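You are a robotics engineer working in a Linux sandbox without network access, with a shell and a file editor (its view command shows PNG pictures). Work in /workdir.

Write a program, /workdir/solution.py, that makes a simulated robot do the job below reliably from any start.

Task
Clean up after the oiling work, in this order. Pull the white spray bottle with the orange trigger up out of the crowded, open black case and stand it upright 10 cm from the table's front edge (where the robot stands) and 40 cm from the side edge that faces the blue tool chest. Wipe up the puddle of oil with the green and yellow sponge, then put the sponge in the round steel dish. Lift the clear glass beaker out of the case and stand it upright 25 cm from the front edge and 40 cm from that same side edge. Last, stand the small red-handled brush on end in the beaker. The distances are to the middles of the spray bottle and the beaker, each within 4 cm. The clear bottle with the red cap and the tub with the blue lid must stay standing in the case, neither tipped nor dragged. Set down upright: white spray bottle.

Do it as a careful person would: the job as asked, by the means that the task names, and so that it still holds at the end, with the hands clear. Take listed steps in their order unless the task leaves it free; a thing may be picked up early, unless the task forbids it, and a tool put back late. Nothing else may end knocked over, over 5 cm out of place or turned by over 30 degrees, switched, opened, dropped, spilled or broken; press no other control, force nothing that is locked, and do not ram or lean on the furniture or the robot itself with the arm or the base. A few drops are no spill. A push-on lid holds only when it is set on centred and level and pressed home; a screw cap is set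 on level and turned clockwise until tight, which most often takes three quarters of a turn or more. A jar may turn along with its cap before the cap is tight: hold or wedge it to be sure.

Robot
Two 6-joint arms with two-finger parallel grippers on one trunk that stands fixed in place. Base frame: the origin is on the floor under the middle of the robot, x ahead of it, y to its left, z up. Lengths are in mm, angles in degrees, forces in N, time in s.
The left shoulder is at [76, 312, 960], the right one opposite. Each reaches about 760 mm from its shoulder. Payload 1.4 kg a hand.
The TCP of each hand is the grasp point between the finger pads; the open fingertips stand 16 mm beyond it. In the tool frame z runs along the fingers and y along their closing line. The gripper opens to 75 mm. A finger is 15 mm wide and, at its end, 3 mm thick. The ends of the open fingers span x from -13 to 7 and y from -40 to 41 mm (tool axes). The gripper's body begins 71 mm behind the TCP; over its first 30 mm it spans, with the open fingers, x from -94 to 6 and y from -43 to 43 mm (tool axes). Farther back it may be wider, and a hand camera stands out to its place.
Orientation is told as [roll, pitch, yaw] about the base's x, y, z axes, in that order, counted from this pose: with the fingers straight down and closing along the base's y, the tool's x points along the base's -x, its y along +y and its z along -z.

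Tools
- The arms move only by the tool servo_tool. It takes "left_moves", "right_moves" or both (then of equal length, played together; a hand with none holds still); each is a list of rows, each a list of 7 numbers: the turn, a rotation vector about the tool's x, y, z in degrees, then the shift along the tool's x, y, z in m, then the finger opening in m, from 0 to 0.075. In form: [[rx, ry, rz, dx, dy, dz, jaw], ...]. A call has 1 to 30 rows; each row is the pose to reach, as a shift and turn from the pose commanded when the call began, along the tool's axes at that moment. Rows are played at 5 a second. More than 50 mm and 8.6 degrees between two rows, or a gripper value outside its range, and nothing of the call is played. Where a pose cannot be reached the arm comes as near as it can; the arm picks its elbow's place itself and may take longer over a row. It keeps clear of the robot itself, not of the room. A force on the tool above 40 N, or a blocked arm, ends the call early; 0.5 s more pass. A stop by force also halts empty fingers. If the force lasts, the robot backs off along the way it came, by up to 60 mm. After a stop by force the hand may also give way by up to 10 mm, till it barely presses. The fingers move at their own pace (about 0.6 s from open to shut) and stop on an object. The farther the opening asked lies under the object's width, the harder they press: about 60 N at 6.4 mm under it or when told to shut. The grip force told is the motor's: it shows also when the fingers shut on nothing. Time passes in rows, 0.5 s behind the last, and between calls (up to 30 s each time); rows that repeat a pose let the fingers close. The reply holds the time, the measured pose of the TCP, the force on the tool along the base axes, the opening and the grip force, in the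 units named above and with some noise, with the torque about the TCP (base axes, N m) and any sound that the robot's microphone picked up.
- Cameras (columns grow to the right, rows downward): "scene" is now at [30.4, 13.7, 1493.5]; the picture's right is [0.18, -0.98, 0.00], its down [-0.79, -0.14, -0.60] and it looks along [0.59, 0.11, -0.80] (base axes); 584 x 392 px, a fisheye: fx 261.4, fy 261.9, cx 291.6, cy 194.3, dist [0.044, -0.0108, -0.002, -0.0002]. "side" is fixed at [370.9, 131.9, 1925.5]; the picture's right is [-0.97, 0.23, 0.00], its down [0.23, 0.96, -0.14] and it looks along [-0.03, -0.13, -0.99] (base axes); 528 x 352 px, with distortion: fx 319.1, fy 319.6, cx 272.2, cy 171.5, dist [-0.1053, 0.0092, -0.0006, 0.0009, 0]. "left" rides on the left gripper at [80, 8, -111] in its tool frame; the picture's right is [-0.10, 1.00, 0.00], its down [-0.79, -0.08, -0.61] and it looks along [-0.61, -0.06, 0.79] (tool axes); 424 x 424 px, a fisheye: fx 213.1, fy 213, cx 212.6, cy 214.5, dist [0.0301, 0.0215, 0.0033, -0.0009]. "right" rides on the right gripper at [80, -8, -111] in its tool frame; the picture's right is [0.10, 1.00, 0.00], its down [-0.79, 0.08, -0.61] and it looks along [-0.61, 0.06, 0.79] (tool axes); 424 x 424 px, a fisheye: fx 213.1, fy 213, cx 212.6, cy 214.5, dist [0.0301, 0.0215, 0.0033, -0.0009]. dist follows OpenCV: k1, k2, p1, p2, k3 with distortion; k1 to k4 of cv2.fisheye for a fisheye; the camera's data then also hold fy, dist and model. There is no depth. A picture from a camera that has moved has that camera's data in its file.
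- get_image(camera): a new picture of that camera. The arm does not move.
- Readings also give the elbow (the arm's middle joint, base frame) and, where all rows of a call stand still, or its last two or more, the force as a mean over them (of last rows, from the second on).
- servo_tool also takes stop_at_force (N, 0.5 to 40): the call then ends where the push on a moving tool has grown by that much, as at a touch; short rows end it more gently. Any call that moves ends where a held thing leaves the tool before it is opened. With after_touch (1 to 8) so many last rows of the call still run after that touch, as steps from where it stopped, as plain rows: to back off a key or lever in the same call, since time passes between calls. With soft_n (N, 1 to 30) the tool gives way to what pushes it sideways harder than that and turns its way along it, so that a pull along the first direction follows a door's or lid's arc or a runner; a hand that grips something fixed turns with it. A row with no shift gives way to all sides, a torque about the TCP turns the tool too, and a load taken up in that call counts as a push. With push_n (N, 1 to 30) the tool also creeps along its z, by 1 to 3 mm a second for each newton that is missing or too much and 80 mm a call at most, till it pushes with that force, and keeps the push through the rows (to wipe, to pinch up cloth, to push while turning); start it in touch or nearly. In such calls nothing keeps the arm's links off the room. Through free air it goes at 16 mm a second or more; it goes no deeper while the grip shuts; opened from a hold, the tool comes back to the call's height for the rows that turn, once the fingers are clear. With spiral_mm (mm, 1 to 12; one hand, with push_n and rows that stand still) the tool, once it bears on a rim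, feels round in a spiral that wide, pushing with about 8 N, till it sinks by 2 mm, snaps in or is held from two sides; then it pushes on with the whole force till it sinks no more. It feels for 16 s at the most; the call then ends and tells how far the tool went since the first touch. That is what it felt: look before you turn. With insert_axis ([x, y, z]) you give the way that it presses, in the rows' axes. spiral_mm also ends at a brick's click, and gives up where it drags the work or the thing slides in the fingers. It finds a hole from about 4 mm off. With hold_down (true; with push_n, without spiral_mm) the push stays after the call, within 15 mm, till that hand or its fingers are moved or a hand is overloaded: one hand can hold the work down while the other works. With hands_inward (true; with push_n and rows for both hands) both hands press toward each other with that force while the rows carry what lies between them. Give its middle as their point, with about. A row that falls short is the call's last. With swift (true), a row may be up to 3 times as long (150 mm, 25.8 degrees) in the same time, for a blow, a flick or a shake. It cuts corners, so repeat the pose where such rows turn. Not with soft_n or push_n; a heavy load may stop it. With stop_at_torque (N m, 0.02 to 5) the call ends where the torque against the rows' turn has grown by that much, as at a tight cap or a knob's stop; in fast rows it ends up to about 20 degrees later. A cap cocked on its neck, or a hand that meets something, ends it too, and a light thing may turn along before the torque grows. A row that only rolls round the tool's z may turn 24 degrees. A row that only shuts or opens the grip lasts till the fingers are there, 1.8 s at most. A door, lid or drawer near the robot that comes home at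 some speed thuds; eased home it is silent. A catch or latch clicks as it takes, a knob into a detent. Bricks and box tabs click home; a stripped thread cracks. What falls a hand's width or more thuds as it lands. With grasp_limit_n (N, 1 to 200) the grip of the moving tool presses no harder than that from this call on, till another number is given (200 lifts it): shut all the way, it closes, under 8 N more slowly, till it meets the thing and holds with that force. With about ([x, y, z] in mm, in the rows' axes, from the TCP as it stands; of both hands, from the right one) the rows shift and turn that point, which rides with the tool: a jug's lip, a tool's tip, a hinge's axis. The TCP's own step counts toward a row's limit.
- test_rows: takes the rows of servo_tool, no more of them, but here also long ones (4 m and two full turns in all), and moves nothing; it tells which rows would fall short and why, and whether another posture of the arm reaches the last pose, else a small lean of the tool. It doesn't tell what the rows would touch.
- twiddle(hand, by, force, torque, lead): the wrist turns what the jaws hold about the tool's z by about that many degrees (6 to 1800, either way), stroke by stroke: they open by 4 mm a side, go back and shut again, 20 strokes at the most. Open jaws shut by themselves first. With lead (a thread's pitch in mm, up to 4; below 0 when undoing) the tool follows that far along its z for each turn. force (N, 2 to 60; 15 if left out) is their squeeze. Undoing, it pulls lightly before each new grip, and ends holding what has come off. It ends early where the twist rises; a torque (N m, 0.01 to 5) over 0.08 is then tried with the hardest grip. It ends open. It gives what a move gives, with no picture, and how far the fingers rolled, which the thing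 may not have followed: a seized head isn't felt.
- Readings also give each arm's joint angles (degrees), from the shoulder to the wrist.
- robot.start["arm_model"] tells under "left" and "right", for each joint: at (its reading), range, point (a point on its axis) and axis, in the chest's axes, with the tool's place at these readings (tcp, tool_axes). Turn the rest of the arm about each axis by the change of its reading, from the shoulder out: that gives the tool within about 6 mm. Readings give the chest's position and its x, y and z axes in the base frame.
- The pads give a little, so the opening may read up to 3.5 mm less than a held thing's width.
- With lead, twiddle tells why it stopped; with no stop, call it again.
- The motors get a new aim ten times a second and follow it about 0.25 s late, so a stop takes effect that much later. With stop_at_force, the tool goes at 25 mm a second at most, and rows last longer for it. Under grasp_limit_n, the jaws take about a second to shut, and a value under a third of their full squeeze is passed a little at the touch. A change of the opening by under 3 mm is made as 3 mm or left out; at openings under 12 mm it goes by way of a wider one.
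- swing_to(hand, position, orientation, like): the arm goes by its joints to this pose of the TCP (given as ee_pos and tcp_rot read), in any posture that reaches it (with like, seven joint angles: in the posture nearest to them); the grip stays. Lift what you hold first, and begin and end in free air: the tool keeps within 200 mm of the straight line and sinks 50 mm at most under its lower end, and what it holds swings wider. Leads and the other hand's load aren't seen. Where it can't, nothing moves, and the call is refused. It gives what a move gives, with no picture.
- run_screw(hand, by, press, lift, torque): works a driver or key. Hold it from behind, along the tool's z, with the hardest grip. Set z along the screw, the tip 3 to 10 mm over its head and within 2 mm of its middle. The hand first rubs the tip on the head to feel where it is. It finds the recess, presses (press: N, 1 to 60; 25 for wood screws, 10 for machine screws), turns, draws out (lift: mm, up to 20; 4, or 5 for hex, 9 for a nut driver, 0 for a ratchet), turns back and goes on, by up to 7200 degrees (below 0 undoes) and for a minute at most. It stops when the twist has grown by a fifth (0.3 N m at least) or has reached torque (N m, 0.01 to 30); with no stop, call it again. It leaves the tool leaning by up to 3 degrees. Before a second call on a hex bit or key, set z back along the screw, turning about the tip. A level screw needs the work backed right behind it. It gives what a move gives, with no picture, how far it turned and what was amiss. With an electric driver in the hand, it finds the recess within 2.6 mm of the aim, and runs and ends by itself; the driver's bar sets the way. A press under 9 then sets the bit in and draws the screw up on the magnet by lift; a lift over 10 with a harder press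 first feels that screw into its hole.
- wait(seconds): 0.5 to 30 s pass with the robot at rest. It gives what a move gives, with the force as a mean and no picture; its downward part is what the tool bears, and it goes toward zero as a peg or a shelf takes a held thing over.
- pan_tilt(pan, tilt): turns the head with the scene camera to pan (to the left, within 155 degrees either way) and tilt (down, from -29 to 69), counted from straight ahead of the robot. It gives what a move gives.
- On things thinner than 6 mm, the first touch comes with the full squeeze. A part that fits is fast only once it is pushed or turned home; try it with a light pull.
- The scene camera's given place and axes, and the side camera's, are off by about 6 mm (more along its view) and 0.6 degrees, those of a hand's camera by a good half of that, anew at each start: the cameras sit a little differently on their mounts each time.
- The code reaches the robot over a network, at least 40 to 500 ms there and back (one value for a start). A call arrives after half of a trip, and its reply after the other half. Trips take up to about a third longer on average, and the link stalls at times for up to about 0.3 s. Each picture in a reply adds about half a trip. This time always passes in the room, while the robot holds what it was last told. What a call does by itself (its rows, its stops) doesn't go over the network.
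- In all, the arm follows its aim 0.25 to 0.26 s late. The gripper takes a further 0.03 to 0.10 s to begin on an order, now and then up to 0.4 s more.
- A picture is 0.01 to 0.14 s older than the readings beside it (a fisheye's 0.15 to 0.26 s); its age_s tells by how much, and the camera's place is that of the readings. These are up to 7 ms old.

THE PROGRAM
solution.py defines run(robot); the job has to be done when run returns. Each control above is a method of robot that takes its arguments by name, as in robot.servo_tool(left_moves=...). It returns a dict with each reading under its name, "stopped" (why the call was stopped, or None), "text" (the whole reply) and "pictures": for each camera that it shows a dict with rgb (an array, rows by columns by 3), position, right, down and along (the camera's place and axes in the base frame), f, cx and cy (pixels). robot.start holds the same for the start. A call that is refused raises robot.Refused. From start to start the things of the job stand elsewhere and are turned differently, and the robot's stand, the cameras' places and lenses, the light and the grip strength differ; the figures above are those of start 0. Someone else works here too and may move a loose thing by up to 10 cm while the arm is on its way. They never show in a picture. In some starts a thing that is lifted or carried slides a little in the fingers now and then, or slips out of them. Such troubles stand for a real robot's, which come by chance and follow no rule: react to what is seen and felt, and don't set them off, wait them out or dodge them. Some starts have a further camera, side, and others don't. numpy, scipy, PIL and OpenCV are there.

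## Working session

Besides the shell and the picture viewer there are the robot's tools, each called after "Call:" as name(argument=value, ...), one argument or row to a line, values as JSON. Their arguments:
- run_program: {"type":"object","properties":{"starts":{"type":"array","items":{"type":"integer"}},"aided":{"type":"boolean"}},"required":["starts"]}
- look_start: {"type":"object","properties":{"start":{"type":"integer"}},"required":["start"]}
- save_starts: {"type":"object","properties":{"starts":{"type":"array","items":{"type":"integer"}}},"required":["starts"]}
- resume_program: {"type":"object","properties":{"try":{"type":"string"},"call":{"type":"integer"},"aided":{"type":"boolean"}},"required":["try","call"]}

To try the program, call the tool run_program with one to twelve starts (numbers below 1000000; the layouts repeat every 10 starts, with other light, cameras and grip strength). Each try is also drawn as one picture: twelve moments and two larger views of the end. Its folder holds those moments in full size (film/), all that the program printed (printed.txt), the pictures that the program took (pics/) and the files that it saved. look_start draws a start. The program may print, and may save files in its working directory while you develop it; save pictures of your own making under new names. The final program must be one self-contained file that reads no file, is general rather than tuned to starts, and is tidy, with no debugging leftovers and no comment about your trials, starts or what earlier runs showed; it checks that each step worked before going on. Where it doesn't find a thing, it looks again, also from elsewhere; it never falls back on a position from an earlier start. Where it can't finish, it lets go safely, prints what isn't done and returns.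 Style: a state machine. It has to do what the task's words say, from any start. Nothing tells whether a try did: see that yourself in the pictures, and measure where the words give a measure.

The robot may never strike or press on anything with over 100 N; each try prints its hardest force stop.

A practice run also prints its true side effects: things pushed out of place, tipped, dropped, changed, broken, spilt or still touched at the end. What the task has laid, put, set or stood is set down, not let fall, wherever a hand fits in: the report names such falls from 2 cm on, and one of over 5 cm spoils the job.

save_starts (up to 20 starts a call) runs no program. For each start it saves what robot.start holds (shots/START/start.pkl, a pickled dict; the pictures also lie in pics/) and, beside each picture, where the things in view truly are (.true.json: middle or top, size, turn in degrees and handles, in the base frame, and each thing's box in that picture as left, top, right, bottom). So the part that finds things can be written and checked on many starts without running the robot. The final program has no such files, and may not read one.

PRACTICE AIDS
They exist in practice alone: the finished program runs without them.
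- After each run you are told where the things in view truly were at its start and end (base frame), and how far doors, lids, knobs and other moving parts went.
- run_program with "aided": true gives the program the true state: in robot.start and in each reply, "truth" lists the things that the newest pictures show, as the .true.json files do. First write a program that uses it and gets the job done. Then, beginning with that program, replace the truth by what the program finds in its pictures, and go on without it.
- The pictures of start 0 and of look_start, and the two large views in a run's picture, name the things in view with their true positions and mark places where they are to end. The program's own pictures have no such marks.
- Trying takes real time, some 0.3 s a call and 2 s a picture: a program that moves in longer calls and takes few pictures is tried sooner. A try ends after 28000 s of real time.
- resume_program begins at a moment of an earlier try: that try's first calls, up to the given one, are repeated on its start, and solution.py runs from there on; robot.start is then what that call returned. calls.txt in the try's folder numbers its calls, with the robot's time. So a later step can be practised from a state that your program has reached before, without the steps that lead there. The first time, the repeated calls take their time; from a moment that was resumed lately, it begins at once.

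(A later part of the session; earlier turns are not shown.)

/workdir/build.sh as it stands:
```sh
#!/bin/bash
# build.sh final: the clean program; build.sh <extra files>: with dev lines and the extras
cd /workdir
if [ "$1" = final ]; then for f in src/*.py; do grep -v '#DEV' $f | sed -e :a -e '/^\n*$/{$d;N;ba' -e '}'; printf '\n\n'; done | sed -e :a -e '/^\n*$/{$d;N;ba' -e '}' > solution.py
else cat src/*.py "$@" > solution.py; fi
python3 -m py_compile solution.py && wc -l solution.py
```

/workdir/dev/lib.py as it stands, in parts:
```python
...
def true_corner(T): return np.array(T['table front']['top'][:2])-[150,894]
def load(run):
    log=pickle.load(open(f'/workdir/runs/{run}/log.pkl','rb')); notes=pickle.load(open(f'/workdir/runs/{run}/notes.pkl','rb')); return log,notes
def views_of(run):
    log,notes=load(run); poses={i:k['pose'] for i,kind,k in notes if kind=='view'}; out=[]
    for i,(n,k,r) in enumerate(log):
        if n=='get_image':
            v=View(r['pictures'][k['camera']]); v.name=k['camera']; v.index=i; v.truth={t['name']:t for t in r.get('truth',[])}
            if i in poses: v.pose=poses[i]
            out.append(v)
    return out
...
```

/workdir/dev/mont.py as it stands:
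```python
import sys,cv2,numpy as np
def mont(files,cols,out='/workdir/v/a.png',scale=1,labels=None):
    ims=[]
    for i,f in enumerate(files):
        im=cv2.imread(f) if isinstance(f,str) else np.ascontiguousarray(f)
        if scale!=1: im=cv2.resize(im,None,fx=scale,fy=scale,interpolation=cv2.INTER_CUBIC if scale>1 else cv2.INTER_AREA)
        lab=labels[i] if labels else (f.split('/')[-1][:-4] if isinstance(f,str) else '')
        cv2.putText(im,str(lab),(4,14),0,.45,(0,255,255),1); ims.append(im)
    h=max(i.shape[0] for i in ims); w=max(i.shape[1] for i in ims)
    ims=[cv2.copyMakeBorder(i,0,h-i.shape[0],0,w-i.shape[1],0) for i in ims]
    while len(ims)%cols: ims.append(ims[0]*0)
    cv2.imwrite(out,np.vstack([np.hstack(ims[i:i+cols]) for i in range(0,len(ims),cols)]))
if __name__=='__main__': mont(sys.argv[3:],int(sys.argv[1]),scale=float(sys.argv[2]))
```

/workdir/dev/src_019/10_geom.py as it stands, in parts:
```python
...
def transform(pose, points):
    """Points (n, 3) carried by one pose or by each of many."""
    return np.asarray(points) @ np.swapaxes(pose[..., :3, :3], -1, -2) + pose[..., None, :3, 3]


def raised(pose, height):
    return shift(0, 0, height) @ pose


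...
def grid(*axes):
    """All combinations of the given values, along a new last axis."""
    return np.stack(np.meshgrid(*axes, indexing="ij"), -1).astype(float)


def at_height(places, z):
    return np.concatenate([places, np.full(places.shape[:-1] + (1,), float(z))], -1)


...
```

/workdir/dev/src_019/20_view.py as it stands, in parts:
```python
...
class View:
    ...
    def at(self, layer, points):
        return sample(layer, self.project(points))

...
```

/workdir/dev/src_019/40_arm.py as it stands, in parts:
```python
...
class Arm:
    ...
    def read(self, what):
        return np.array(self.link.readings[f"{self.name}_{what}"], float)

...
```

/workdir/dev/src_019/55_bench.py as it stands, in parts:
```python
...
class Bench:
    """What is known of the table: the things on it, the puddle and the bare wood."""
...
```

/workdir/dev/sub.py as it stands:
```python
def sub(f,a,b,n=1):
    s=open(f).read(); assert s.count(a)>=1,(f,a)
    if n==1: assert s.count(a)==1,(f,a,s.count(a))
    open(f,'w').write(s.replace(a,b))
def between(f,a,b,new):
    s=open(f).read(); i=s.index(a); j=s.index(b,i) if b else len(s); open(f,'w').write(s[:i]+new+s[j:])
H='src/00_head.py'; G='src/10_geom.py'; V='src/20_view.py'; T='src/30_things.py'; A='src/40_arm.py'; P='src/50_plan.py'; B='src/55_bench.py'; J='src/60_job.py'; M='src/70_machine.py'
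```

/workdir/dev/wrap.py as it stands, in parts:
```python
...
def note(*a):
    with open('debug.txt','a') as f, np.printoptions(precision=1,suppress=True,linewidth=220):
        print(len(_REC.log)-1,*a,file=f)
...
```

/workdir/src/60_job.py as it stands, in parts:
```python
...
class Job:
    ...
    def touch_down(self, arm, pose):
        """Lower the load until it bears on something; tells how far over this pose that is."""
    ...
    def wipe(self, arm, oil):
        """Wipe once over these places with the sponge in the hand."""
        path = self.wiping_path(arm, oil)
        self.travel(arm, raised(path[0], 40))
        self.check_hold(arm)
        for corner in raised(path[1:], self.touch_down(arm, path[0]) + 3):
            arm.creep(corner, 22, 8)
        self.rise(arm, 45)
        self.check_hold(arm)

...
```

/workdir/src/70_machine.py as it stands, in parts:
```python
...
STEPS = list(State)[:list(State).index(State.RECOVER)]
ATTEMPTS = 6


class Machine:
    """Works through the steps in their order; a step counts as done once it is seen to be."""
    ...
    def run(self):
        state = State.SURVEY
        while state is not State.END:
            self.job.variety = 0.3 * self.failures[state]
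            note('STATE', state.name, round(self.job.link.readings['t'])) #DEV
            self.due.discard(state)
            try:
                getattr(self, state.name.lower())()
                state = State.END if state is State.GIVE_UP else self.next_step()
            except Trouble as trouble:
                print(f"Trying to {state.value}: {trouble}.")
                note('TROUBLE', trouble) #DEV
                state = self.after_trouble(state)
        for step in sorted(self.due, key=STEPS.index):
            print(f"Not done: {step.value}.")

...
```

View /workdir/v/a.png

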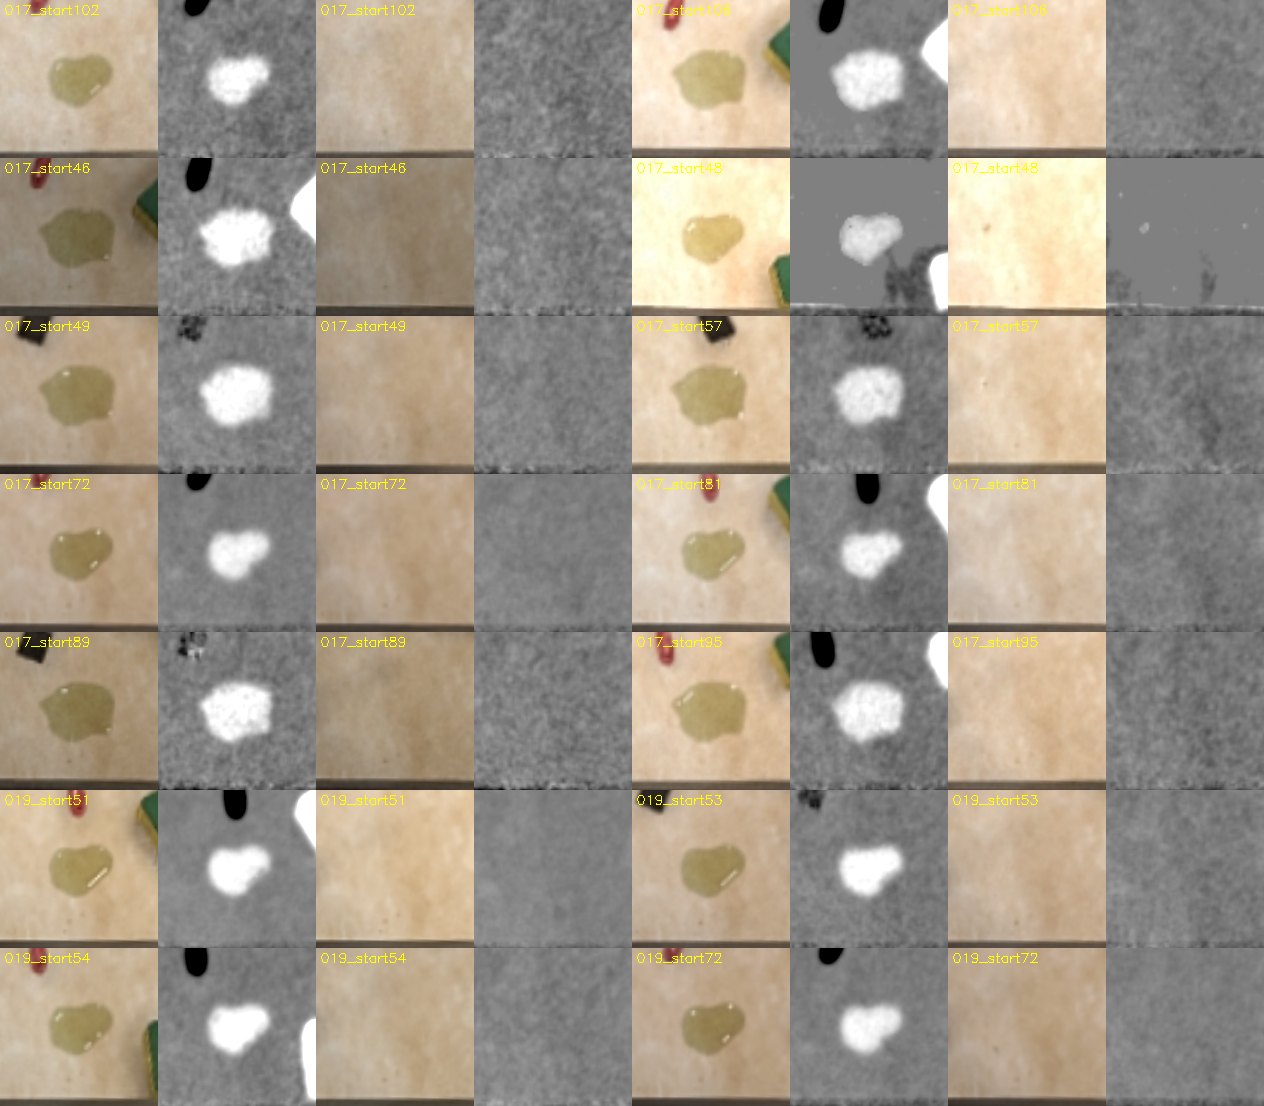

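```bash
cd /workdir && export OMP_NUM_THREADS=1 OPENBLAS_NUM_THREADS=1 && cat > dev/t_cov.py <<'E'
from lib import *
ims=[];lab=[]
for run in sys.argv[1:]:
    log,notes=load(run); vs=views_of(run); b=Bench(vs[:2]); m=b.table.CELLS[b.puddle>0].mean(0)
    L=open(f'/workdir/runs/{run}/debug.txt').read().splitlines()
    i0=[int(l.split()[0]) for l in L if l.split()[1]=='wipe'][0]; i1=[int(l.split()[0]) for l in L if l.split()[1]=='oil'][0]
    print(run,[l for l in L if i0-16<=int(l.split()[0])<=i1 and l.split()[1] in('down','shut','grip','wipe')])
    P=m+at_height(grid(np.arange(110,-110,-.55),np.arange(110,-110,-.55)),0)
    c=true_corner({t['name']:t for t in log[0][2]['truth']})
    im=vs[0].at(vs[0].rgb,P).astype(np.uint8)[...,::-1].copy()
    for i in range(i0,i1):
        r=log[i][2]
        for t in r.get('truth') or []:
            if t['name']=='sponge' and t['centre'][2]<760:
                q=np.array(t['corners']); w=transform(b.table.corner,at_height(q[:,:2]-c,0))
                px=((m[:2]+110-w[:,:2])/.55)[:,::-1]; cv2.polylines(im,[px.astype(np.int32)],True,(255,0,0),1)
                print(i,t['centre'],t['top_z'],q[:,2],r['right_ft_force'])
    ims.append(im); lab.append(run)
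    v=[v for v in vs if v.index==i1][0]; ims.append(v.at(v.rgb,P).astype(np.uint8)[...,::-1].copy()); lab.append('after')
mont(ims,4,labels=lab)
E
python3 dev/t_cov.py 017_start48 017_start57 019_start72 017_start46 | cut -c1-420
```

```text
017_start48 ['74 shut [-0.1  0.3 -0.1 -1.6 -0.3 -0.8] [-0.7 -0.5  1.4] 41.4 7.2', '77 wipe 0.11', '89 down 10.3 [ 0.1 -0.5  0.1  1.9  0.9 -7.2] [-1.9 -0.9 12.7]']
83 [403.0, -108.0, 759.0] 777.0 [746. 747. 747. 745.] [-0.4, 0.5, 1.9]
84 [403.0, -107.0, 757.0] 775.0 [745. 745. 746. 745.] [-1.3, -1.6, 2.2]
85 [403.0, -107.0, 757.0] 773.0 [744. 744. 745. 744.] [-0.4, 0.3, 4.6]
86 [403.0, -107.0, 756.0] 773.0 [743. 744. 745. 744.] [-0.2, -1.1, 5.3]
87 [404.0, -107.0, 756.0] 772.0 [743. 743. 744. 744.] [-0.5, 0.1, 7.6]
88 [404.0, -107.0, 756.0] 772.0 [743. 743. 744. 744.] [-1.2, -0.3, 9.9]
89 [404.0, -107.0, 756.0] 772.0 [757. 743. 744. 744.] [-1.9, -0.9, 12.7]
90 [404.0, -107.0, 756.0] 772.0 [743. 743. 744. 744.] [-2.1, -0.8, 9.3]
91 [406.0, -108.0, 756.0] 773.0 [769. 744. 744. 759.] [-7.0, 0.2, 9.5]
92 [428.0, -121.0, 756.0] 773.0 [769. 744. 744. 768.] [-6.6, -0.3, 8.5]
93 [439.0, -128.0, 756.0] 773.0 [757. 744. 744. 769.] [-2.7, 2.1, 6.9]
94 [439.0, -132.0, 756.0] 773.0 [744. 745. 743. 768.] [0.3, 5.0, 4.5]
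95 [437.0, -143.0, 756.0] 773.0 [745. 745. 756. 768.] [1.7, 3.2, 2.3]
96 [434.0, -145.0, 756.0] 773.0 [745. 744. 768. 769.] [5.0, 2.8, 2.4]
97 [432.0, -147.0, 756.0] 773.0 [745. 744. 768. 769.] [3.1, 2.2, 2.5]
98 [415.0, -146.0, 756.0] 773.0 [744. 743. 757. 744.] [3.9, 0.4, 1.8]
99 [393.0, -135.0, 756.0] 773.0 [744. 769. 743. 744.] [3.9, -0.3, 3.5]
100 [392.0, -134.0, 756.0] 773.0 [744. 768. 743. 744.] [4.1, -0.4, 2.9]
101 [391.0, -132.0, 756.0] 773.0 [743. 768. 744. 744.] [0.9, -3.2, 5.1]
102 [391.0, -133.0, 756.0] 773.0 [744. 743. 757. 743.] [3.6, 1.4, 3.8]
103 [389.0, -134.0, 756.0] 773.0 [745. 744. 768. 769.] [4.6, 4.5, 2.2]
104 [387.0, -135.0, 756.0] 773.0 [745. 745. 768. 769.] [1.5, 0.2, 3.7]
105 [385.0, -137.0, 756.0] 773.0 [745. 745. 768. 769.] [0.4, 0.3, 3.6]
106 [387.0, -146.0, 756.0] 773.0 [744. 745. 744. 768.] [-3.4, 1.6, 5.4]
107 [401.0, -161.0, 756.0] 773.0 [757. 744. 745. 768.] [-6.4, 1.8, 8.3]
108 [408.0, -164.0, 756.0] 773.0 [769. 744. 744. 768.] [-4.9, 0.6, 7.7]
109 [411.0, -165.0, 756.0] 773.0 [768. 743. 744. 758.] [-5.0, -0.2, 8.7]
110 [411.0, -165.0, 756.0] 773.0 [768. 743. 744. 759.] [-4.8, 0.6, 7.7]
111 [414.0, -166.0, 756.0] 773.0 [769. 743. 745. 743.] [-0.2, 1.3, 0.9]
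017_start57 ['82 shut [-0.   0.3  0.1 -1.   0.5 -1. ] [ 0.6 -0.2  0.2] 42.0 7.8', '85 wipe 0.6', '96 down 9.5 [ 0.4 -0.7  0.   2.6  1.3 -3. ] [-2.6 -1.4  5.9]']
93 [438.0, -100.0, 758.0] 775.0 [745. 745. 746. 746.] [-1.8, -1.2, 2.0]
94 [442.0, -97.0, 757.0] 774.0 [745. 744. 745. 745.] [-1.1, -1.0, 1.9]
95 [443.0, -97.0, 757.0] 773.0 [744. 744. 744. 744.] [-0.3, -1.1, 3.6]
96 [443.0, -97.0, 756.0] 772.0 [743. 743. 744. 744.] [-2.6, -1.4, 5.9]
97 [443.0, -97.0, 756.0] 772.0 [743. 743. 744. 744.] [-1.3, 0.1, 2.2]
98 [455.0, -100.0, 757.0] 773.0 [744. 744. 744. 743.] [-3.9, -1.1, 3.3]
99 [478.0, -107.0, 757.0] 773.0 [744. 744. 744. 744.] [-5.2, -1.3, 2.3]
100 [479.0, -112.0, 756.0] 773.0 [744. 744. 757. 769.] [3.5, 5.6, 0.4]
101 [472.0, -137.0, 757.0] 773.0 [744. 744. 769. 744.] [6.0, 4.6, -1.7]
102 [457.0, -140.0, 757.0] 773.0 [744. 759. 744. 745.] [3.9, 1.3, -0.6]
103 [431.0, -131.0, 757.0] 773.0 [744. 759. 744. 745.] [5.3, 1.6, -0.2]
104 [427.0, -135.0, 757.0] 773.0 [745. 744. 743. 744.] [2.1, 3.7, -0.7]
105 [424.0, -151.0, 757.0] 773.0 [744. 744. 757. 769.] [2.1, 1.9, 0.3]
106 [437.0, -162.0, 757.0] 774.0 [744. 745. 745. 744.] [-3.8, -1.3, 1.9]
107 [464.0, -165.0, 757.0] 774.0 [744. 745. 745. 745.] [-4.1, -2.3, 2.6]
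108 [458.0, -167.0, 758.0] 776.0 [744. 746. 747. 746.] [-1.5, 0.2, -2.4]
019_start72 ['83 shut [ 0.3 -0.  -0.   0.5  0.1 -0.7] [-0.6  0.7  2.1] 48.0 7.2', '86 wipe 0.1', '96 down 8.0 [-0.  -0.2 -0.1 -0.1 -0.6 -1.5] [-0.6 -0.3  5.6]']
92 [387.0, -146.0, 758.0] 776.0 [747. 746. 746. 747.] [-4.4, -2.1, 1.6]
93 [387.0, -146.0, 757.0] 774.0 [746. 745. 745. 745.] [-4.2, -1.2, 3.7]
94 [387.0, -146.0, 756.0] 773.0 [744. 744. 744. 744.] [0.9, 0.4, 4.1]
95 [387.0, -146.0, 756.0] 772.0 [744. 744. 743. 744.] [5.0, 2.0, 4.7]
96 [387.0, -146.0, 756.0] 772.0 [744. 744. 743. 744.] [-0.6, -0.3, 5.6]
97 [387.0, -146.0, 756.0] 772.0 [744. 744. 743. 744.] [-1.5, -0.5, 5.3]
98 [386.0, -146.0, 756.0] 772.0 [745. 745. 758. 743.] [4.5, 1.9, 4.9]
99 [368.0, -157.0, 756.0] 772.0 [745. 744. 768. 769.] [7.1, 3.9, 3.5]
100 [352.0, -166.0, 756.0] 772.0 [744. 744. 769. 743.] [5.0, 3.7, 1.9]
101 [347.0, -164.0, 756.0] 773.0 [745. 743. 769. 745.] [3.7, -0.3, 2.3]
102 [334.0, -153.0, 756.0] 774.0 [745. 756. 769. 746.] [3.7, -0.4, 1.2]
103 [334.0, -150.0, 757.0] 774.0 [745. 757. 744. 746.] [-2.5, -3.9, 2.2]
104 [336.0, -143.0, 757.0] 774.0 [746. 744. 745. 746.] [-1.6, -2.6, 1.6]
105 [360.0, -126.0, 758.0] 776.0 [747. 747. 745. 745.] [-1.3, -1.7, 1.5]
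106 [368.0, -122.0, 757.0] 774.0 [745. 745. 745. 746.] [-8.1, -4.6, 4.0]
107 [371.0, -120.0, 757.0] 774.0 [745. 745. 745. 745.] [-4.5, -2.7, 2.3]
108 [371.0, -117.0, 757.0] 774.0 [746. 744. 744. 746.] [-2.9, -3.6, 3.1]
109 [367.0, -99.0, 757.0] 773.0 [746. 743. 769. 745.] [-5.4, -4.8, 4.5]
110 [366.0, -99.0, 757.0] 773.0 [746. 743. 769. 745.] [0.0, -0.9, 3.1]
111 [365.0, -99.0, 756.0] 773.0 [746. 744. 768. 743.] [5.3, 2.9, 3.2]
112 [344.0, -106.0, 756.0] 772.0 [745. 745. 769. 769.] [4.0, -0.2, 2.9]
113 [326.0, -116.0, 756.0] 772.0 [745. 745. 769. 743.] [3.0, 2.4, 1.3]
017_start46 ['79 shut [-0.   0.1 -0.2 -0.5 -0.  -1.1] [ 1.2 -1.1  2. ] 45.4 7.2', '82 wipe 0.06', '92 down 9.0 [ 0.1  0.2  0.3 -0.7  0.9 -4.3] [-3.9 -0.8  6.4]']
89 [407.0, -149.0, 758.0] 775.0 [746. 746. 746. 746.] [-1.2, -0.8, 0.6]
90 [407.0, -149.0, 757.0] 773.0 [745. 744. 744. 745.] [-3.9, -1.6, 4.7]
91 [407.0, -149.0, 756.0] 772.0 [744. 744. 744. 744.] [-3.1, -1.1, 5.0]
92 [408.0, -149.0, 756.0] 772.0 [743. 743. 744. 744.] [-3.9, -0.8, 6.4]
93 [408.0, -149.0, 756.0] 772.0 [743. 743. 744. 744.] [-2.4, -0.2, 4.3]
94 [416.0, -156.0, 756.0] 773.0 [743. 745. 744. 743.] [-1.1, 1.1, 3.1]
95 [435.0, -172.0, 757.0] 773.0 [744. 745. 744. 743.] [-5.8, 0.7, 4.1]
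96 [435.0, -179.0, 756.0] 773.0 [745. 745. 769. 768.] [3.6, 3.3, 1.7]
97 [423.0, -196.0, 756.0] 773.0 [746. 745. 768. 758.] [3.7, 2.1, 1.3]
98 [418.0, -199.0, 757.0] 773.0 [745. 744. 769. 744.] [1.4, 0.6, 1.7]
99 [405.0, -194.0, 756.0] 773.0 [745. 743. 769. 745.] [6.8, -0.3, 1.1]
100 [386.0, -178.0, 756.0] 773.0 [744. 769. 743. 745.] [3.6, -1.6, 1.2]
101 [384.0, -173.0, 757.0] 773.0 [744. 769. 744. 745.] [0.6, -1.5, 2.6]
102 [382.0, -173.0, 757.0] 773.0 [746. 744. 769. 744.] [4.1, 0.7, 1.6]
103 [366.0, -185.0, 757.0] 773.0 [746. 745. 769. 759.] [4.4, 1.5, 0.4]
104 [365.0, -186.0, 757.0] 773.0 [745. 745. 769. 759.] [2.3, 2.4, 0.6]
105 [368.0, -204.0, 758.0] 775.0 [744. 746. 747. 745.] [-4.4, -0.3, 2.2]
106 [386.0, -218.0, 757.0] 774.0 [743. 745. 745. 744.] [-4.3, 0.6, 2.2]
107 [389.0, -218.0, 757.0] 773.0 [757. 744. 745. 744.] [-2.6, 0.7, 4.1]
108 [391.0, -221.0, 758.0] 776.0 [746. 746. 747. 746.] [-0.2, -0.6, -1.2]
```

View /workdir/v/a.png

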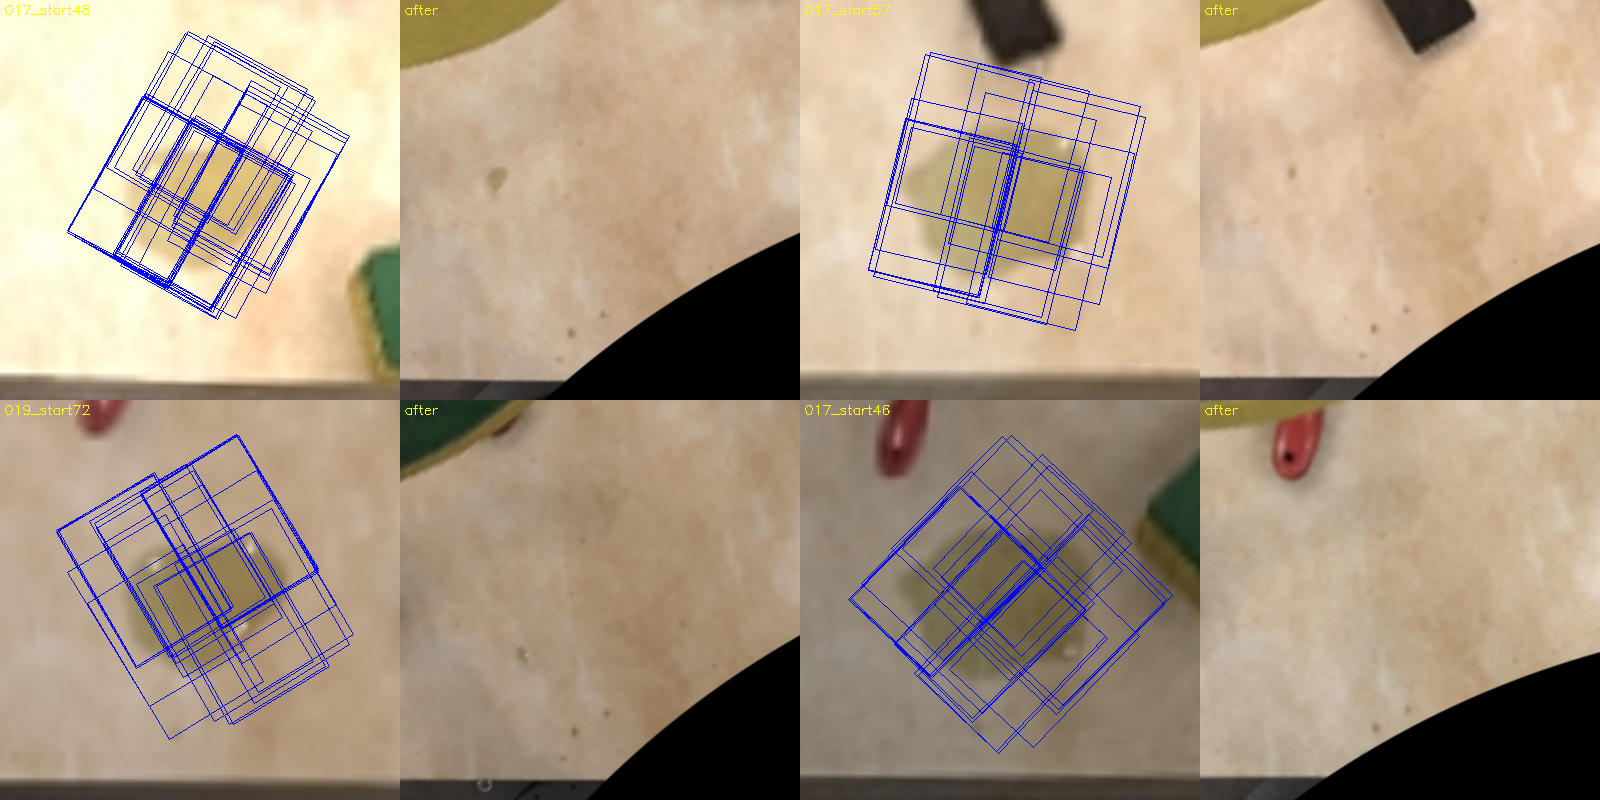

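```bash
cd /workdir && export OMP_NUM_THREADS=1 OPENBLAS_NUM_THREADS=1 && cat > dev/edit1.py <<'E'
from sub import *
sub(J,'''        """Wipe once over these places with the sponge in the hand."""''','''        """Wipe there and back over these places with the sponge in the hand."""''')
sub(J,'''        for corner in raised(path[1:], self.touch_down(arm, path[0]) + 3):
''','''        path = raised(path, self.touch_down(arm, path[0]) + 2.5)
        for corner in [*path[1:], *path[-2::-1]]:
''')
sub(M,"            except Trouble as trouble:\n","            except SETBACKS as trouble:\n")
sub(M,"ATTEMPTS = 6\n","""ATTEMPTS = 6
# A picture that shows nothing of use may also end in an empty search or a singular fit.
SETBACKS = (Trouble, ValueError, LookupError, cv2.error)
""")
sub(M,"                note('TROUBLE', trouble) #DEV\n","                note('TROUBLE', trouble, '' if isinstance(trouble, Trouble) else _tb.format_exc()) #DEV\n")
E
python3 dev/edit1.py && ./build.sh dev/wrap.py
```

```text
1961 solution.py
```

Call:
run_program(
  starts=[110,111,112,113,114,115,116,117,118,119],
  aided=true,
)

```text
start 110: the program ran to its end; ended at 497 s after 273 calls; force stops 0; side effects: none; picture: runs/020_start110/film.png
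truly, at the start (base frame, mm): degreaser bottle middle [400.0, 293.0, 855.0], turned -90.0 degrees; table front top [450.0, 584.0, 740.0], turned -90.0 degrees; white spirit bottle middle [477.0, 355.0, 864.0], turned -90.0 degrees; grease tub middle [403.0, 388.0, 766.0], turned -90.0 degrees; sponge middle [415.0, -268.0, 756.0]; parts dish middle [664.0, -245.0, 761.0], turned -85.0 degrees; measuring beaker middle [476.0, 242.0, 790.0], turned -90.0 degrees; grease brush middle [535.0, -56.0, 746.0], turned 100.0 degrees; degreaser bottle trigger middle [400.0, 324.0, 923.0], turned to -0.0 degrees (shut 0.0, open 20.0); lid middle [477.0, 355.0, 978.0], turned -90.0 degrees; zip case middle [440.0, 310.0, 754.0], turned 0.0 degrees; grease lid middle [403.0, 388.0, 788.0], turned -90.0 degrees; zip slider middle [343.0, 415.0, 765.0], slid to 197.0 (shut 0.0, open 197.0)
truly, at the end (base frame, mm): degreaser bottle middle [397.0, 97.0, 852.0], turned -75.0 degrees; table front top [450.0, 584.0, 740.0], turned -90.0 degrees; white spirit bottle middle [477.0, 355.0, 864.0], turned -90.0 degrees; grease tub middle [403.0, 388.0, 766.0], turned -90.0 degrees; sponge middle [663.0, -247.0, 770.0]; parts dish middle [664.0, -245.0, 761.0], turned -85.0 degrees; measuring beaker middle [556.0, 85.0, 787.0], turned -111.0 degrees; grease brush middle [560.0, 83.0, 827.0], turned 76.0 degrees; lid middle [477.0, 355.0, 978.0], turned -90.0 degrees; grease lid middle [403.0, 388.0, 788.0], turned -90.0 degrees
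truly, parts that move: degreaser bottle trigger turns from 0 (shut) to 20 (open) degrees: -0 at the start, -0 to -0 on the way, -0 at the end; zip slider slides from 0 (shut) to 197 (open) mm: 197 at the start, 197 to 197 on the way, 197 at the end; case lid turns from 0 (shut) to 170 (open) degrees: 170 at the start, 170 to 170 on the way, 170 at the end; cut-off lever turns from 0 (shut) to 26 (open) degrees: -0 at the start, -0 to -0 on the way, -0 at the end

start 111: the program ran to its end; ended at 525 s after 282 calls; force stops 0; side effects: none; picture: runs/020_start111/film.png
truly, at the start (base frame, mm): degreaser bottle middle [350.0, 243.0, 855.0], turned -90.0 degrees; table front top [400.0, 534.0, 740.0], turned -90.0 degrees; white spirit bottle middle [427.0, 305.0, 864.0], turned -90.0 degrees; grease tub middle [353.0, 338.0, 766.0], turned -90.0 degrees; sponge middle [406.0, -257.0, 756.0]; parts dish middle [640.0, -282.0, 761.0], turned -103.0 degrees; measuring beaker middle [426.0, 192.0, 790.0], turned -90.0 degrees; grease brush middle [506.0, -118.0, 746.0], turned 7.0 degrees; lid middle [427.0, 305.0, 978.0], turned -90.0 degrees; degreaser bottle trigger middle [350.0, 274.0, 923.0], turned to -0.0 degrees (shut 0.0, open 20.0); zip slider middle [293.0, 365.0, 765.0], slid to 197.0 (shut 0.0, open 197.0); grease lid middle [353.0, 338.0, 788.0], turned -90.0 degrees; zip case middle [390.0, 260.0, 754.0], turned 0.0 degrees
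truly, at the end (base frame, mm): degreaser bottle middle [348.0, 46.0, 852.0], turned -90.0 degrees; table front top [400.0, 534.0, 740.0], turned -90.0 degrees; white spirit bottle middle [427.0, 305.0, 864.0], turned -90.0 degrees; grease tub middle [353.0, 338.0, 766.0], turned -90.0 degrees; sponge middle [643.0, -283.0, 770.0]; parts dish middle [640.0, -282.0, 761.0], turned -103.0 degrees; measuring beaker middle [503.0, 36.0, 787.0], turned -106.0 degrees; grease brush middle [507.0, 36.0, 827.0], turned 105.0 degrees; lid middle [427.0, 305.0, 978.0], turned -90.0 degrees; grease lid middle [353.0, 338.0, 788.0], turned -90.0 degrees
truly, parts that move: degreaser bottle trigger turns from 0 (shut) to 20 (open) degrees: -0 at the start, -0 to -0 on the way, -0 at the end; zip slider slides from 0 (shut) to 197 (open) mm: 197 at the start, 197 to 197 on the way, 197 at the end; case lid turns from 0 (shut) to 170 (open) degrees: 170 at the start, 170 to 170 on the way, 170 at the end; cut-off lever turns from 0 (shut) to 26 (open) degrees: -0 at the start, -0 to -0 on the way, -0 at the end; parts scale tare button slides from 0 (shut) to 2 (open) mm: -0 at the start, -0 to -0 on the way, -0 at the end
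Trying to stand the brush in the beaker: a move of the right arm was stopped: stopped in row 5 (right hand): the held thing left the tool; the commanded pose is now the measured one.

start 112: the program ran to its end; ended at 457 s after 286 calls; force stops 0; side effects: none; picture: runs/020_start112/film.png
truly, at the start (base frame, mm): degreaser bottle middle [350.0, 243.0, 855.0], turned -90.0 degrees; table front top [400.0, 534.0, 740.0], turned -90.0 degrees; white spirit bottle middle [427.0, 305.0, 864.0], turned -90.0 degrees; grease tub middle [353.0, 338.0, 766.0], turned -90.0 degrees; sponge middle [335.0, -306.0, 756.0]; parts dish middle [546.0, -290.0, 761.0], turned -79.0 degrees; measuring beaker middle [426.0, 192.0, 790.0], turned -90.0 degrees; grease brush middle [516.0, -104.0, 746.0], turned -26.0 degrees; degreaser bottle trigger middle [350.0, 274.0, 923.0], turned to -0.0 degrees (shut 0.0, open 20.0); lid middle [427.0, 305.0, 978.0], turned -90.0 degrees; zip case middle [390.0, 260.0, 754.0], turned 0.0 degrees; grease lid middle [353.0, 338.0, 788.0], turned -90.0 degrees; zip slider middle [293.0, 365.0, 765.0], slid to 197.0 (shut 0.0, open 197.0); case lid middle [572.0, 260.0, 774.0], turned to 170.0 degrees (shut 0.0, open 170.0)
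truly, at the end (base frame, mm): degreaser bottle middle [343.0, 41.0, 852.0], turned -90.0 degrees; table front top [400.0, 534.0, 740.0], turned -90.0 degrees; white spirit bottle middle [427.0, 305.0, 864.0], turned -90.0 degrees; grease tub middle [353.0, 338.0, 766.0], turned -90.0 degrees; sponge middle [545.0, -294.0, 770.0]; parts dish middle [546.0, -290.0, 761.0], turned -79.0 degrees; measuring beaker middle [500.0, 33.0, 787.0], turned -107.0 degrees; grease brush middle [502.0, 30.0, 827.0], turned 60.0 degrees; lid middle [427.0, 305.0, 978.0], turned -90.0 degrees; grease lid middle [353.0, 338.0, 788.0], turned -90.0 degrees
truly, parts that move: degreaser bottle trigger turns from 0 (shut) to 20 (open) degrees: -0 at the start, -0 to -0 on the way, -0 at the end; zip slider slides from 0 (shut) to 197 (open) mm: 197 at the start, 197 to 197 on the way, 197 at the end; case lid turns from 0 (shut) to 170 (open) degrees: 170 at the start, 170 to 170 on the way, 170 at the end; cut-off lever turns from 0 (shut) to 26 (open) degrees: -0 at the start, -0 to -0 on the way, -0 at the end

start 113: the program ran to its end; ended at 527 s after 328 calls; force stops 0; side effects: none; picture: runs/020_start113/film.png
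truly, at the start (base frame, mm): degreaser bottle middle [350.0, 243.0, 855.0], turned -90.0 degrees; table front top [400.0, 534.0, 740.0], turned -90.0 degrees; white spirit bottle middle [427.0, 305.0, 864.0], turned -90.0 degrees; grease tub middle [353.0, 338.0, 766.0], turned -90.0 degrees; sponge middle [362.0, -302.0, 756.0]; parts dish middle [554.0, -263.0, 761.0], turned 174.0 degrees; measuring beaker middle [434.0, 215.0, 790.0], turned 176.0 degrees; grease brush middle [507.0, -74.0, 746.0], turned 158.0 degrees; lid middle [427.0, 305.0, 978.0], turned -90.0 degrees; degreaser bottle trigger middle [350.0, 274.0, 923.0], turned to -0.0 degrees (shut 0.0, open 20.0); zip slider middle [293.0, 365.0, 765.0], slid to 197.0 (shut 0.0, open 197.0); grease lid middle [353.0, 338.0, 788.0], turned -90.0 degrees; zip case middle [390.0, 260.0, 754.0], turned 0.0 degrees; case lid middle [572.0, 260.0, 774.0], turned to 170.0 degrees (shut 0.0, open 170.0)
truly, at the end (base frame, mm): degreaser bottle middle [345.0, 47.0, 852.0], turned -90.0 degrees; table front top [400.0, 534.0, 740.0], turned -90.0 degrees; white spirit bottle middle [427.0, 305.0, 864.0], turned -90.0 degrees; grease tub middle [353.0, 338.0, 766.0], turned -90.0 degrees; sponge middle [559.0, -266.0, 770.0]; parts dish middle [554.0, -263.0, 761.0], turned 174.0 degrees; measuring beaker middle [502.0, 32.0, 787.0], turned 118.0 degrees; grease brush middle [507.0, 32.0, 827.0], turned 75.0 degrees; lid middle [427.0, 305.0, 978.0], turned -90.0 degrees; grease lid middle [353.0, 338.0, 788.0], turned -90.0 degrees
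truly, parts that move: degreaser bottle trigger turns from 0 (shut) to 20 (open) degrees: -0 at the start, -0 to -0 on the way, -0 at the end; zip slider slides from 0 (shut) to 197 (open) mm: 197 at the start, 197 to 197 on the way, 197 at the end; case lid turns from 0 (shut) to 170 (open) degrees: 170 at the start, 170 to 170 on the way, 170 at the end; cut-off lever turns from 0 (shut) to 26 (open) degrees: -0 at the start, -0 to -0 on the way, -0 at the end
Trying to stand the brush in the beaker: a move of the right arm was stopped: stopped in row 5 (right hand): the held thing left the tool; the commanded pose is now the measured one.

start 114: the program ran to its end; ended at 526 s after 319 calls; force stops 0; side effects: none; picture: runs/020_start114/film.png
truly, at the start (base frame, mm): degreaser bottle middle [400.0, 243.0, 855.0], turned -90.0 degrees; table front top [450.0, 534.0, 740.0], turned -90.0 degrees; white spirit bottle middle [477.0, 305.0, 864.0], turned -90.0 degrees; grease tub middle [403.0, 338.0, 766.0], turned -90.0 degrees; sponge middle [349.0, -253.0, 756.0]; parts dish middle [620.0, -199.0, 761.0], turned -162.0 degrees; measuring beaker middle [476.0, 192.0, 790.0], turned -90.0 degrees; grease brush middle [557.0, -68.0, 746.0], turned 4.0 degrees; degreaser bottle trigger middle [400.0, 274.0, 923.0], turned to -0.0 degrees (shut 0.0, open 20.0); lid middle [477.0, 305.0, 978.0], turned -90.0 degrees; zip slider middle [343.0, 365.0, 765.0], slid to 197.0 (shut 0.0, open 197.0); grease lid middle [403.0, 338.0, 788.0], turned -90.0 degrees; zip case middle [440.0, 260.0, 754.0], turned 0.0 degrees
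truly, at the end (base frame, mm): degreaser bottle middle [395.0, 51.0, 852.0], turned -75.0 degrees; table front top [450.0, 534.0, 740.0], turned -90.0 degrees; white spirit bottle middle [477.0, 305.0, 864.0], turned -90.0 degrees; grease tub middle [403.0, 338.0, 766.0], turned -90.0 degrees; sponge middle [621.0, -200.0, 770.0]; parts dish middle [620.0, -199.0, 761.0], turned -162.0 degrees; measuring beaker middle [548.0, 36.0, 787.0], turned -118.0 degrees; grease brush middle [550.0, 32.0, 827.0], turned 91.0 degrees; lid middle [477.0, 305.0, 978.0], turned -90.0 degrees; grease lid middle [403.0, 338.0, 788.0], turned -90.0 degrees
truly, parts that move: degreaser bottle trigger turns from 0 (shut) to 20 (open) degrees: -0 at the start, -0 to -0 on the way, -0 at the end; zip slider slides from 0 (shut) to 197 (open) mm: 197 at the start, 197 to 197 on the way, 197 at the end; case lid turns from 0 (shut) to 170 (open) degrees: 170 at the start, 170 to 170 on the way, 170 at the end; cut-off lever turns from 0 (shut) to 26 (open) degrees: -0 at the start, -0 to -0 on the way, -0 at the end; parts scale tare button slides from 0 (shut) to 2 (open) mm: -0 at the start, -0 to -0 on the way, -0 at the end

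start 115: the program ran to its end; ended at 467 s after 299 calls; force stops 0; side effects: none; picture: runs/020_start115/film.png
truly, at the start (base frame, mm): degreaser bottle middle [400.0, 243.0, 855.0], turned -90.0 degrees; table front top [450.0, 534.0, 740.0], turned -90.0 degrees; white spirit bottle middle [477.0, 305.0, 864.0], turned -90.0 degrees; grease tub middle [403.0, 338.0, 766.0], turned -90.0 degrees; sponge middle [470.0, -262.0, 756.0]; parts dish middle [612.0, -302.0, 761.0], turned 180.0 degrees; measuring beaker middle [476.0, 192.0, 790.0], turned -90.0 degrees; grease brush middle [542.0, -54.0, 746.0], turned 9.0 degrees; degreaser bottle trigger middle [400.0, 274.0, 923.0], turned to -0.0 degrees (shut 0.0, open 20.0); lid middle [477.0, 305.0, 978.0], turned -90.0 degrees; zip slider middle [343.0, 365.0, 765.0], slid to 197.0 (shut 0.0, open 197.0); grease lid middle [403.0, 338.0, 788.0], turned -90.0 degrees; zip case middle [440.0, 260.0, 754.0], turned 0.0 degrees
truly, at the end (base frame, mm): degreaser bottle middle [393.0, 47.0, 852.0], turned -60.0 degrees; table front top [450.0, 534.0, 740.0], turned -90.0 degrees; white spirit bottle middle [477.0, 305.0, 864.0], turned -90.0 degrees; grease tub middle [403.0, 338.0, 766.0], turned -90.0 degrees; sponge middle [617.0, -306.0, 770.0]; parts dish middle [612.0, -302.0, 761.0], turned 180.0 degrees; measuring beaker middle [554.0, 36.0, 787.0], turned -118.0 degrees; grease brush middle [559.0, 37.0, 827.0], turned 60.0 degrees; lid middle [477.0, 305.0, 978.0], turned -90.0 degrees; grease lid middle [403.0, 338.0, 788.0], turned -90.0 degrees
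truly, parts that move: degreaser bottle trigger turns from 0 (shut) to 20 (open) degrees: -0 at the start, -0 to -0 on the way, -0 at the end; zip slider slides from 0 (shut) to 197 (open) mm: 197 at the start, 197 to 197 on the way, 197 at the end; case lid turns from 0 (shut) to 170 (open) degrees: 170 at the start, 170 to 170 on the way, 170 at the end; cut-off lever turns from 0 (shut) to 26 (open) degrees: -0 at the start, -0 to -0 on the way, -0 at the end; parts scale tare button slides from 0 (shut) to 2 (open) mm: -0 at the start, -0 to -0 on the way, -0 at the end

start 116: the program ran to its end; ended at 875 s after 527 calls; force stops 0; side effects: none; picture: runs/020_start116/film.png
truly, at the start (base frame, mm): degreaser bottle middle [400.0, 193.0, 855.0], turned -90.0 degrees; table front top [450.0, 484.0, 740.0], turned -90.0 degrees; white spirit bottle middle [477.0, 255.0, 864.0], turned -90.0 degrees; grease tub middle [403.0, 288.0, 766.0], turned -90.0 degrees; sponge middle [440.0, -303.0, 756.0]; parts dish middle [735.0, -331.0, 761.0], turned -2.0 degrees; measuring beaker middle [487.0, 117.0, 790.0], turned 86.0 degrees; grease brush middle [545.0, -140.0, 746.0], turned -16.0 degrees; degreaser bottle trigger middle [400.0, 224.0, 923.0], turned to -0.0 degrees (shut 0.0, open 20.0); lid middle [477.0, 255.0, 978.0], turned -90.0 degrees; grease lid middle [403.0, 288.0, 788.0], turned -90.0 degrees; zip slider middle [343.0, 315.0, 765.0], slid to 197.0 (shut 0.0, open 197.0); zip case middle [440.0, 210.0, 754.0], turned 0.0 degrees; case lid middle [622.0, 210.0, 774.0], turned to 170.0 degrees (shut 0.0, open 170.0)
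truly, at the end (base frame, mm): degreaser bottle middle [398.0, 7.0, 852.0], turned -76.0 degrees; table front top [450.0, 484.0, 740.0], turned -90.0 degrees; white spirit bottle middle [477.0, 255.0, 864.0], turned -90.0 degrees; grease tub middle [403.0, 288.0, 766.0], turned -90.0 degrees; sponge middle [738.0, -335.0, 770.0]; parts dish middle [735.0, -331.0, 761.0], turned -2.0 degrees; measuring beaker middle [550.0, 0.0, 787.0], turned 57.0 degrees; grease brush middle [551.0, 1.0, 827.0], turned 90.0 degrees; lid middle [477.0, 255.0, 978.0], turned -90.0 degrees
truly, parts that move: degreaser bottle trigger turns from 0 (shut) to 20 (open) degrees: -0 at the start, -0 to -0 on the way, -0 at the end; zip slider slides from 0 (shut) to 197 (open) mm: 197 at the start, 197 to 197 on the way, 197 at the end; case lid turns from 0 (shut) to 170 (open) degrees: 170 at the start, 170 to 170 on the way, 170 at the end; cut-off lever turns from 0 (shut) to 26 (open) degrees: -0 at the start, -0 to -0 on the way, -0 at the end; parts scale tare button slides from 0 (shut) to 2 (open) mm: -0 at the start, -0 to -0 on the way, -0 at the end
Trying to put the sponge in the dish: a move of the right arm was stopped: stopped in row 4 (right hand): the held thing left the tool; the commanded pose is now the measured one.
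Trying to stand the brush in the beaker: a move of the right arm was stopped: stopped in row 1 (right hand): the held thing left the tool; the commanded pose is now the measured one.

start 117: the program ran to its end; ended at 529 s after 308 calls; force stops 0; side effects: none; picture: runs/020_start117/film.png
truly, at the start (base frame, mm): degreaser bottle middle [450.0, 243.0, 855.0], turned -90.0 degrees; table front top [500.0, 534.0, 740.0], turned -90.0 degrees; white spirit bottle middle [526.0, 305.0, 864.0], turned -90.0 degrees; grease tub middle [453.0, 338.0, 766.0], turned -90.0 degrees; sponge middle [484.0, -319.0, 756.0]; parts dish middle [654.0, -268.0, 761.0], turned 106.0 degrees; measuring beaker middle [526.0, 192.0, 790.0], turned -90.0 degrees; grease brush middle [596.0, -112.0, 746.0], turned -157.0 degrees; degreaser bottle trigger middle [450.0, 274.0, 923.0], turned to -0.0 degrees (shut 0.0, open 20.0); lid middle [526.0, 305.0, 978.0], turned -90.0 degrees; zip slider middle [393.0, 365.0, 765.0], slid to 197.0 (shut 0.0, open 197.0); grease lid middle [453.0, 338.0, 788.0], turned -90.0 degrees; zip case middle [490.0, 260.0, 754.0], turned 0.0 degrees
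truly, at the end (base frame, mm): degreaser bottle middle [446.0, 46.0, 852.0], turned -73.0 degrees; table front top [500.0, 534.0, 740.0], turned -90.0 degrees; white spirit bottle middle [526.0, 305.0, 864.0], turned -90.0 degrees; grease tub middle [453.0, 338.0, 766.0], turned -90.0 degrees; sponge middle [660.0, -265.0, 770.0]; parts dish middle [654.0, -268.0, 761.0], turned 106.0 degrees; measuring beaker middle [604.0, 34.0, 787.0], turned -89.0 degrees; grease brush middle [609.0, 30.0, 827.0], turned 75.0 degrees; lid middle [526.0, 305.0, 978.0], turned -90.0 degrees
truly, parts that move: degreaser bottle trigger turns from 0 (shut) to 20 (open) degrees: -0 at the start, -0 to -0 on the way, -0 at the end; zip slider slides from 0 (shut) to 197 (open) mm: 197 at the start, 197 to 197 on the way, 197 at the end; case lid turns from 0 (shut) to 170 (open) degrees: 170 at the start, 170 to 170 on the way, 170 at the end; cut-off lever turns from 0 (shut) to 26 (open) degrees: -0 at the start, -0 to -0 on the way, -0 at the end

start 118: the program ran to its end; ended at 518 s after 334 calls; force stops 0; side effects: none; picture: runs/020_start118/film.png
truly, at the start (base frame, mm): degreaser bottle middle [400.0, 243.0, 855.0], turned -90.0 degrees; table front top [450.0, 534.0, 740.0], turned -90.0 degrees; white spirit bottle middle [477.0, 305.0, 864.0], turned -90.0 degrees; grease tub middle [403.0, 338.0, 766.0], turned -90.0 degrees; sponge middle [339.0, -263.0, 756.0]; parts dish middle [702.0, -284.0, 761.0], turned -176.0 degrees; measuring beaker middle [476.0, 192.0, 790.0], turned -90.0 degrees; grease brush middle [549.0, -159.0, 746.0], turned -96.0 degrees; degreaser bottle trigger middle [400.0, 274.0, 923.0], turned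 to -0.0 degrees (shut 0.0, open 20.0); lid middle [477.0, 305.0, 978.0], turned -90.0 degrees; zip slider middle [343.0, 365.0, 765.0], slid to 197.0 (shut 0.0, open 197.0); grease lid middle [403.0, 338.0, 788.0], turned -90.0 degrees; zip case middle [440.0, 260.0, 754.0], turned 0.0 degrees
truly, at the end (base frame, mm): degreaser bottle middle [392.0, 46.0, 852.0], turned -60.0 degrees; table front top [450.0, 534.0, 740.0], turned -90.0 degrees; white spirit bottle middle [477.0, 305.0, 864.0], turned -90.0 degrees; grease tub middle [403.0, 338.0, 766.0], turned -90.0 degrees; sponge middle [707.0, -286.0, 770.0]; parts dish middle [702.0, -284.0, 761.0], turned -176.0 degrees; measuring beaker middle [550.0, 41.0, 787.0], turned -95.0 degrees; grease brush middle [552.0, 39.0, 827.0], turned 91.0 degrees; lid middle [477.0, 305.0, 978.0], turned -90.0 degrees; grease lid middle [403.0, 338.0, 788.0], turned -90.0 degrees
truly, parts that move: degreaser bottle trigger turns from 0 (shut) to 20 (open) degrees: -0 at the start, -0 to -0 on the way, -0 at the end; zip slider slides from 0 (shut) to 197 (open) mm: 197 at the start, 197 to 197 on the way, 197 at the end; case lid turns from 0 (shut) to 170 (open) degrees: 170 at the start, 170 to 170 on the way, 170 at the end; cut-off lever turns from 0 (shut) to 26 (open) degrees: -0 at the start, -0 to -0 on the way, -0 at the end; parts scale tare button slides from 0 (shut) to 2 (open) mm: -0 at the start, -0 to -0 on the way, -0 at the end

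start 119: the program ran to its end; ended at 584 s after 326 calls; force stops 0; side effects: none; picture: runs/020_start119/film.png
truly, at the start (base frame, mm): degreaser bottle middle [350.0, 293.0, 855.0], turned -90.0 degrees; table front top [400.0, 584.0, 740.0], turned -90.0 degrees; white spirit bottle middle [426.0, 355.0, 864.0], turned -90.0 degrees; grease tub middle [353.0, 388.0, 766.0], turned -90.0 degrees; sponge middle [413.0, -269.0, 756.0]; parts dish middle [553.0, -175.0, 761.0], turned 91.0 degrees; measuring beaker middle [426.0, 242.0, 790.0], turned -90.0 degrees; grease brush middle [494.0, -35.0, 746.0], turned 160.0 degrees; degreaser bottle trigger middle [350.0, 324.0, 923.0], turned to -0.0 degrees (shut 0.0, open 20.0); lid middle [426.0, 355.0, 978.0], turned -90.0 degrees; zip case middle [390.0, 310.0, 754.0], turned 0.0 degrees; grease lid middle [353.0, 388.0, 788.0], turned -90.0 degrees; zip slider middle [293.0, 415.0, 765.0], slid to 197.0 (shut 0.0, open 197.0); case lid middle [572.0, 310.0, 774.0], turned to 170.0 degrees (shut 0.0, open 170.0); cut-off lever middle [720.0, -81.0, 750.0], turned to -0.0 degrees (shut 0.0, open 26.0); cut-off brake middle [668.0, -8.0, 756.0], turned -90.0 degrees
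truly, at the end (base frame, mm): degreaser bottle middle [344.0, 91.0, 852.0], turned -75.0 degrees; table front top [400.0, 584.0, 740.0], turned -90.0 degrees; white spirit bottle middle [426.0, 355.0, 864.0], turned -90.0 degrees; grease tub middle [353.0, 388.0, 766.0], turned -90.0 degrees; sponge middle [549.0, -176.0, 770.0]; parts dish middle [553.0, -175.0, 761.0], turned 91.0 degrees; measuring beaker middle [500.0, 81.0, 787.0], turned -121.0 degrees; grease brush middle [502.0, 98.0, 818.0], turned -102.0 degrees; lid middle [426.0, 355.0, 978.0], turned -90.0 degrees; grease lid middle [353.0, 388.0, 788.0], turned -90.0 degrees
truly, parts that move: degreaser bottle trigger turns from 0 (shut) to 20 (open) degrees: -0 at the start, -0 to -0 on the way, -0 at the end; zip slider slides from 0 (shut) to 197 (open) mm: 197 at the start, 197 to 197 on the way, 197 at the end; case lid turns from 0 (shut) to 170 (open) degrees: 170 at the start, 170 to 170 on the way, 170 at the end; cut-off lever turns from 0 (shut) to 26 (open) degrees: -0 at the start, -0 to -0 on the way, -0 at the end
Trying to stand the brush in the beaker: a move of the right arm was stopped: stopped in row 3 (right hand): the held thing left the tool; the commanded pose is now the measured one.
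```

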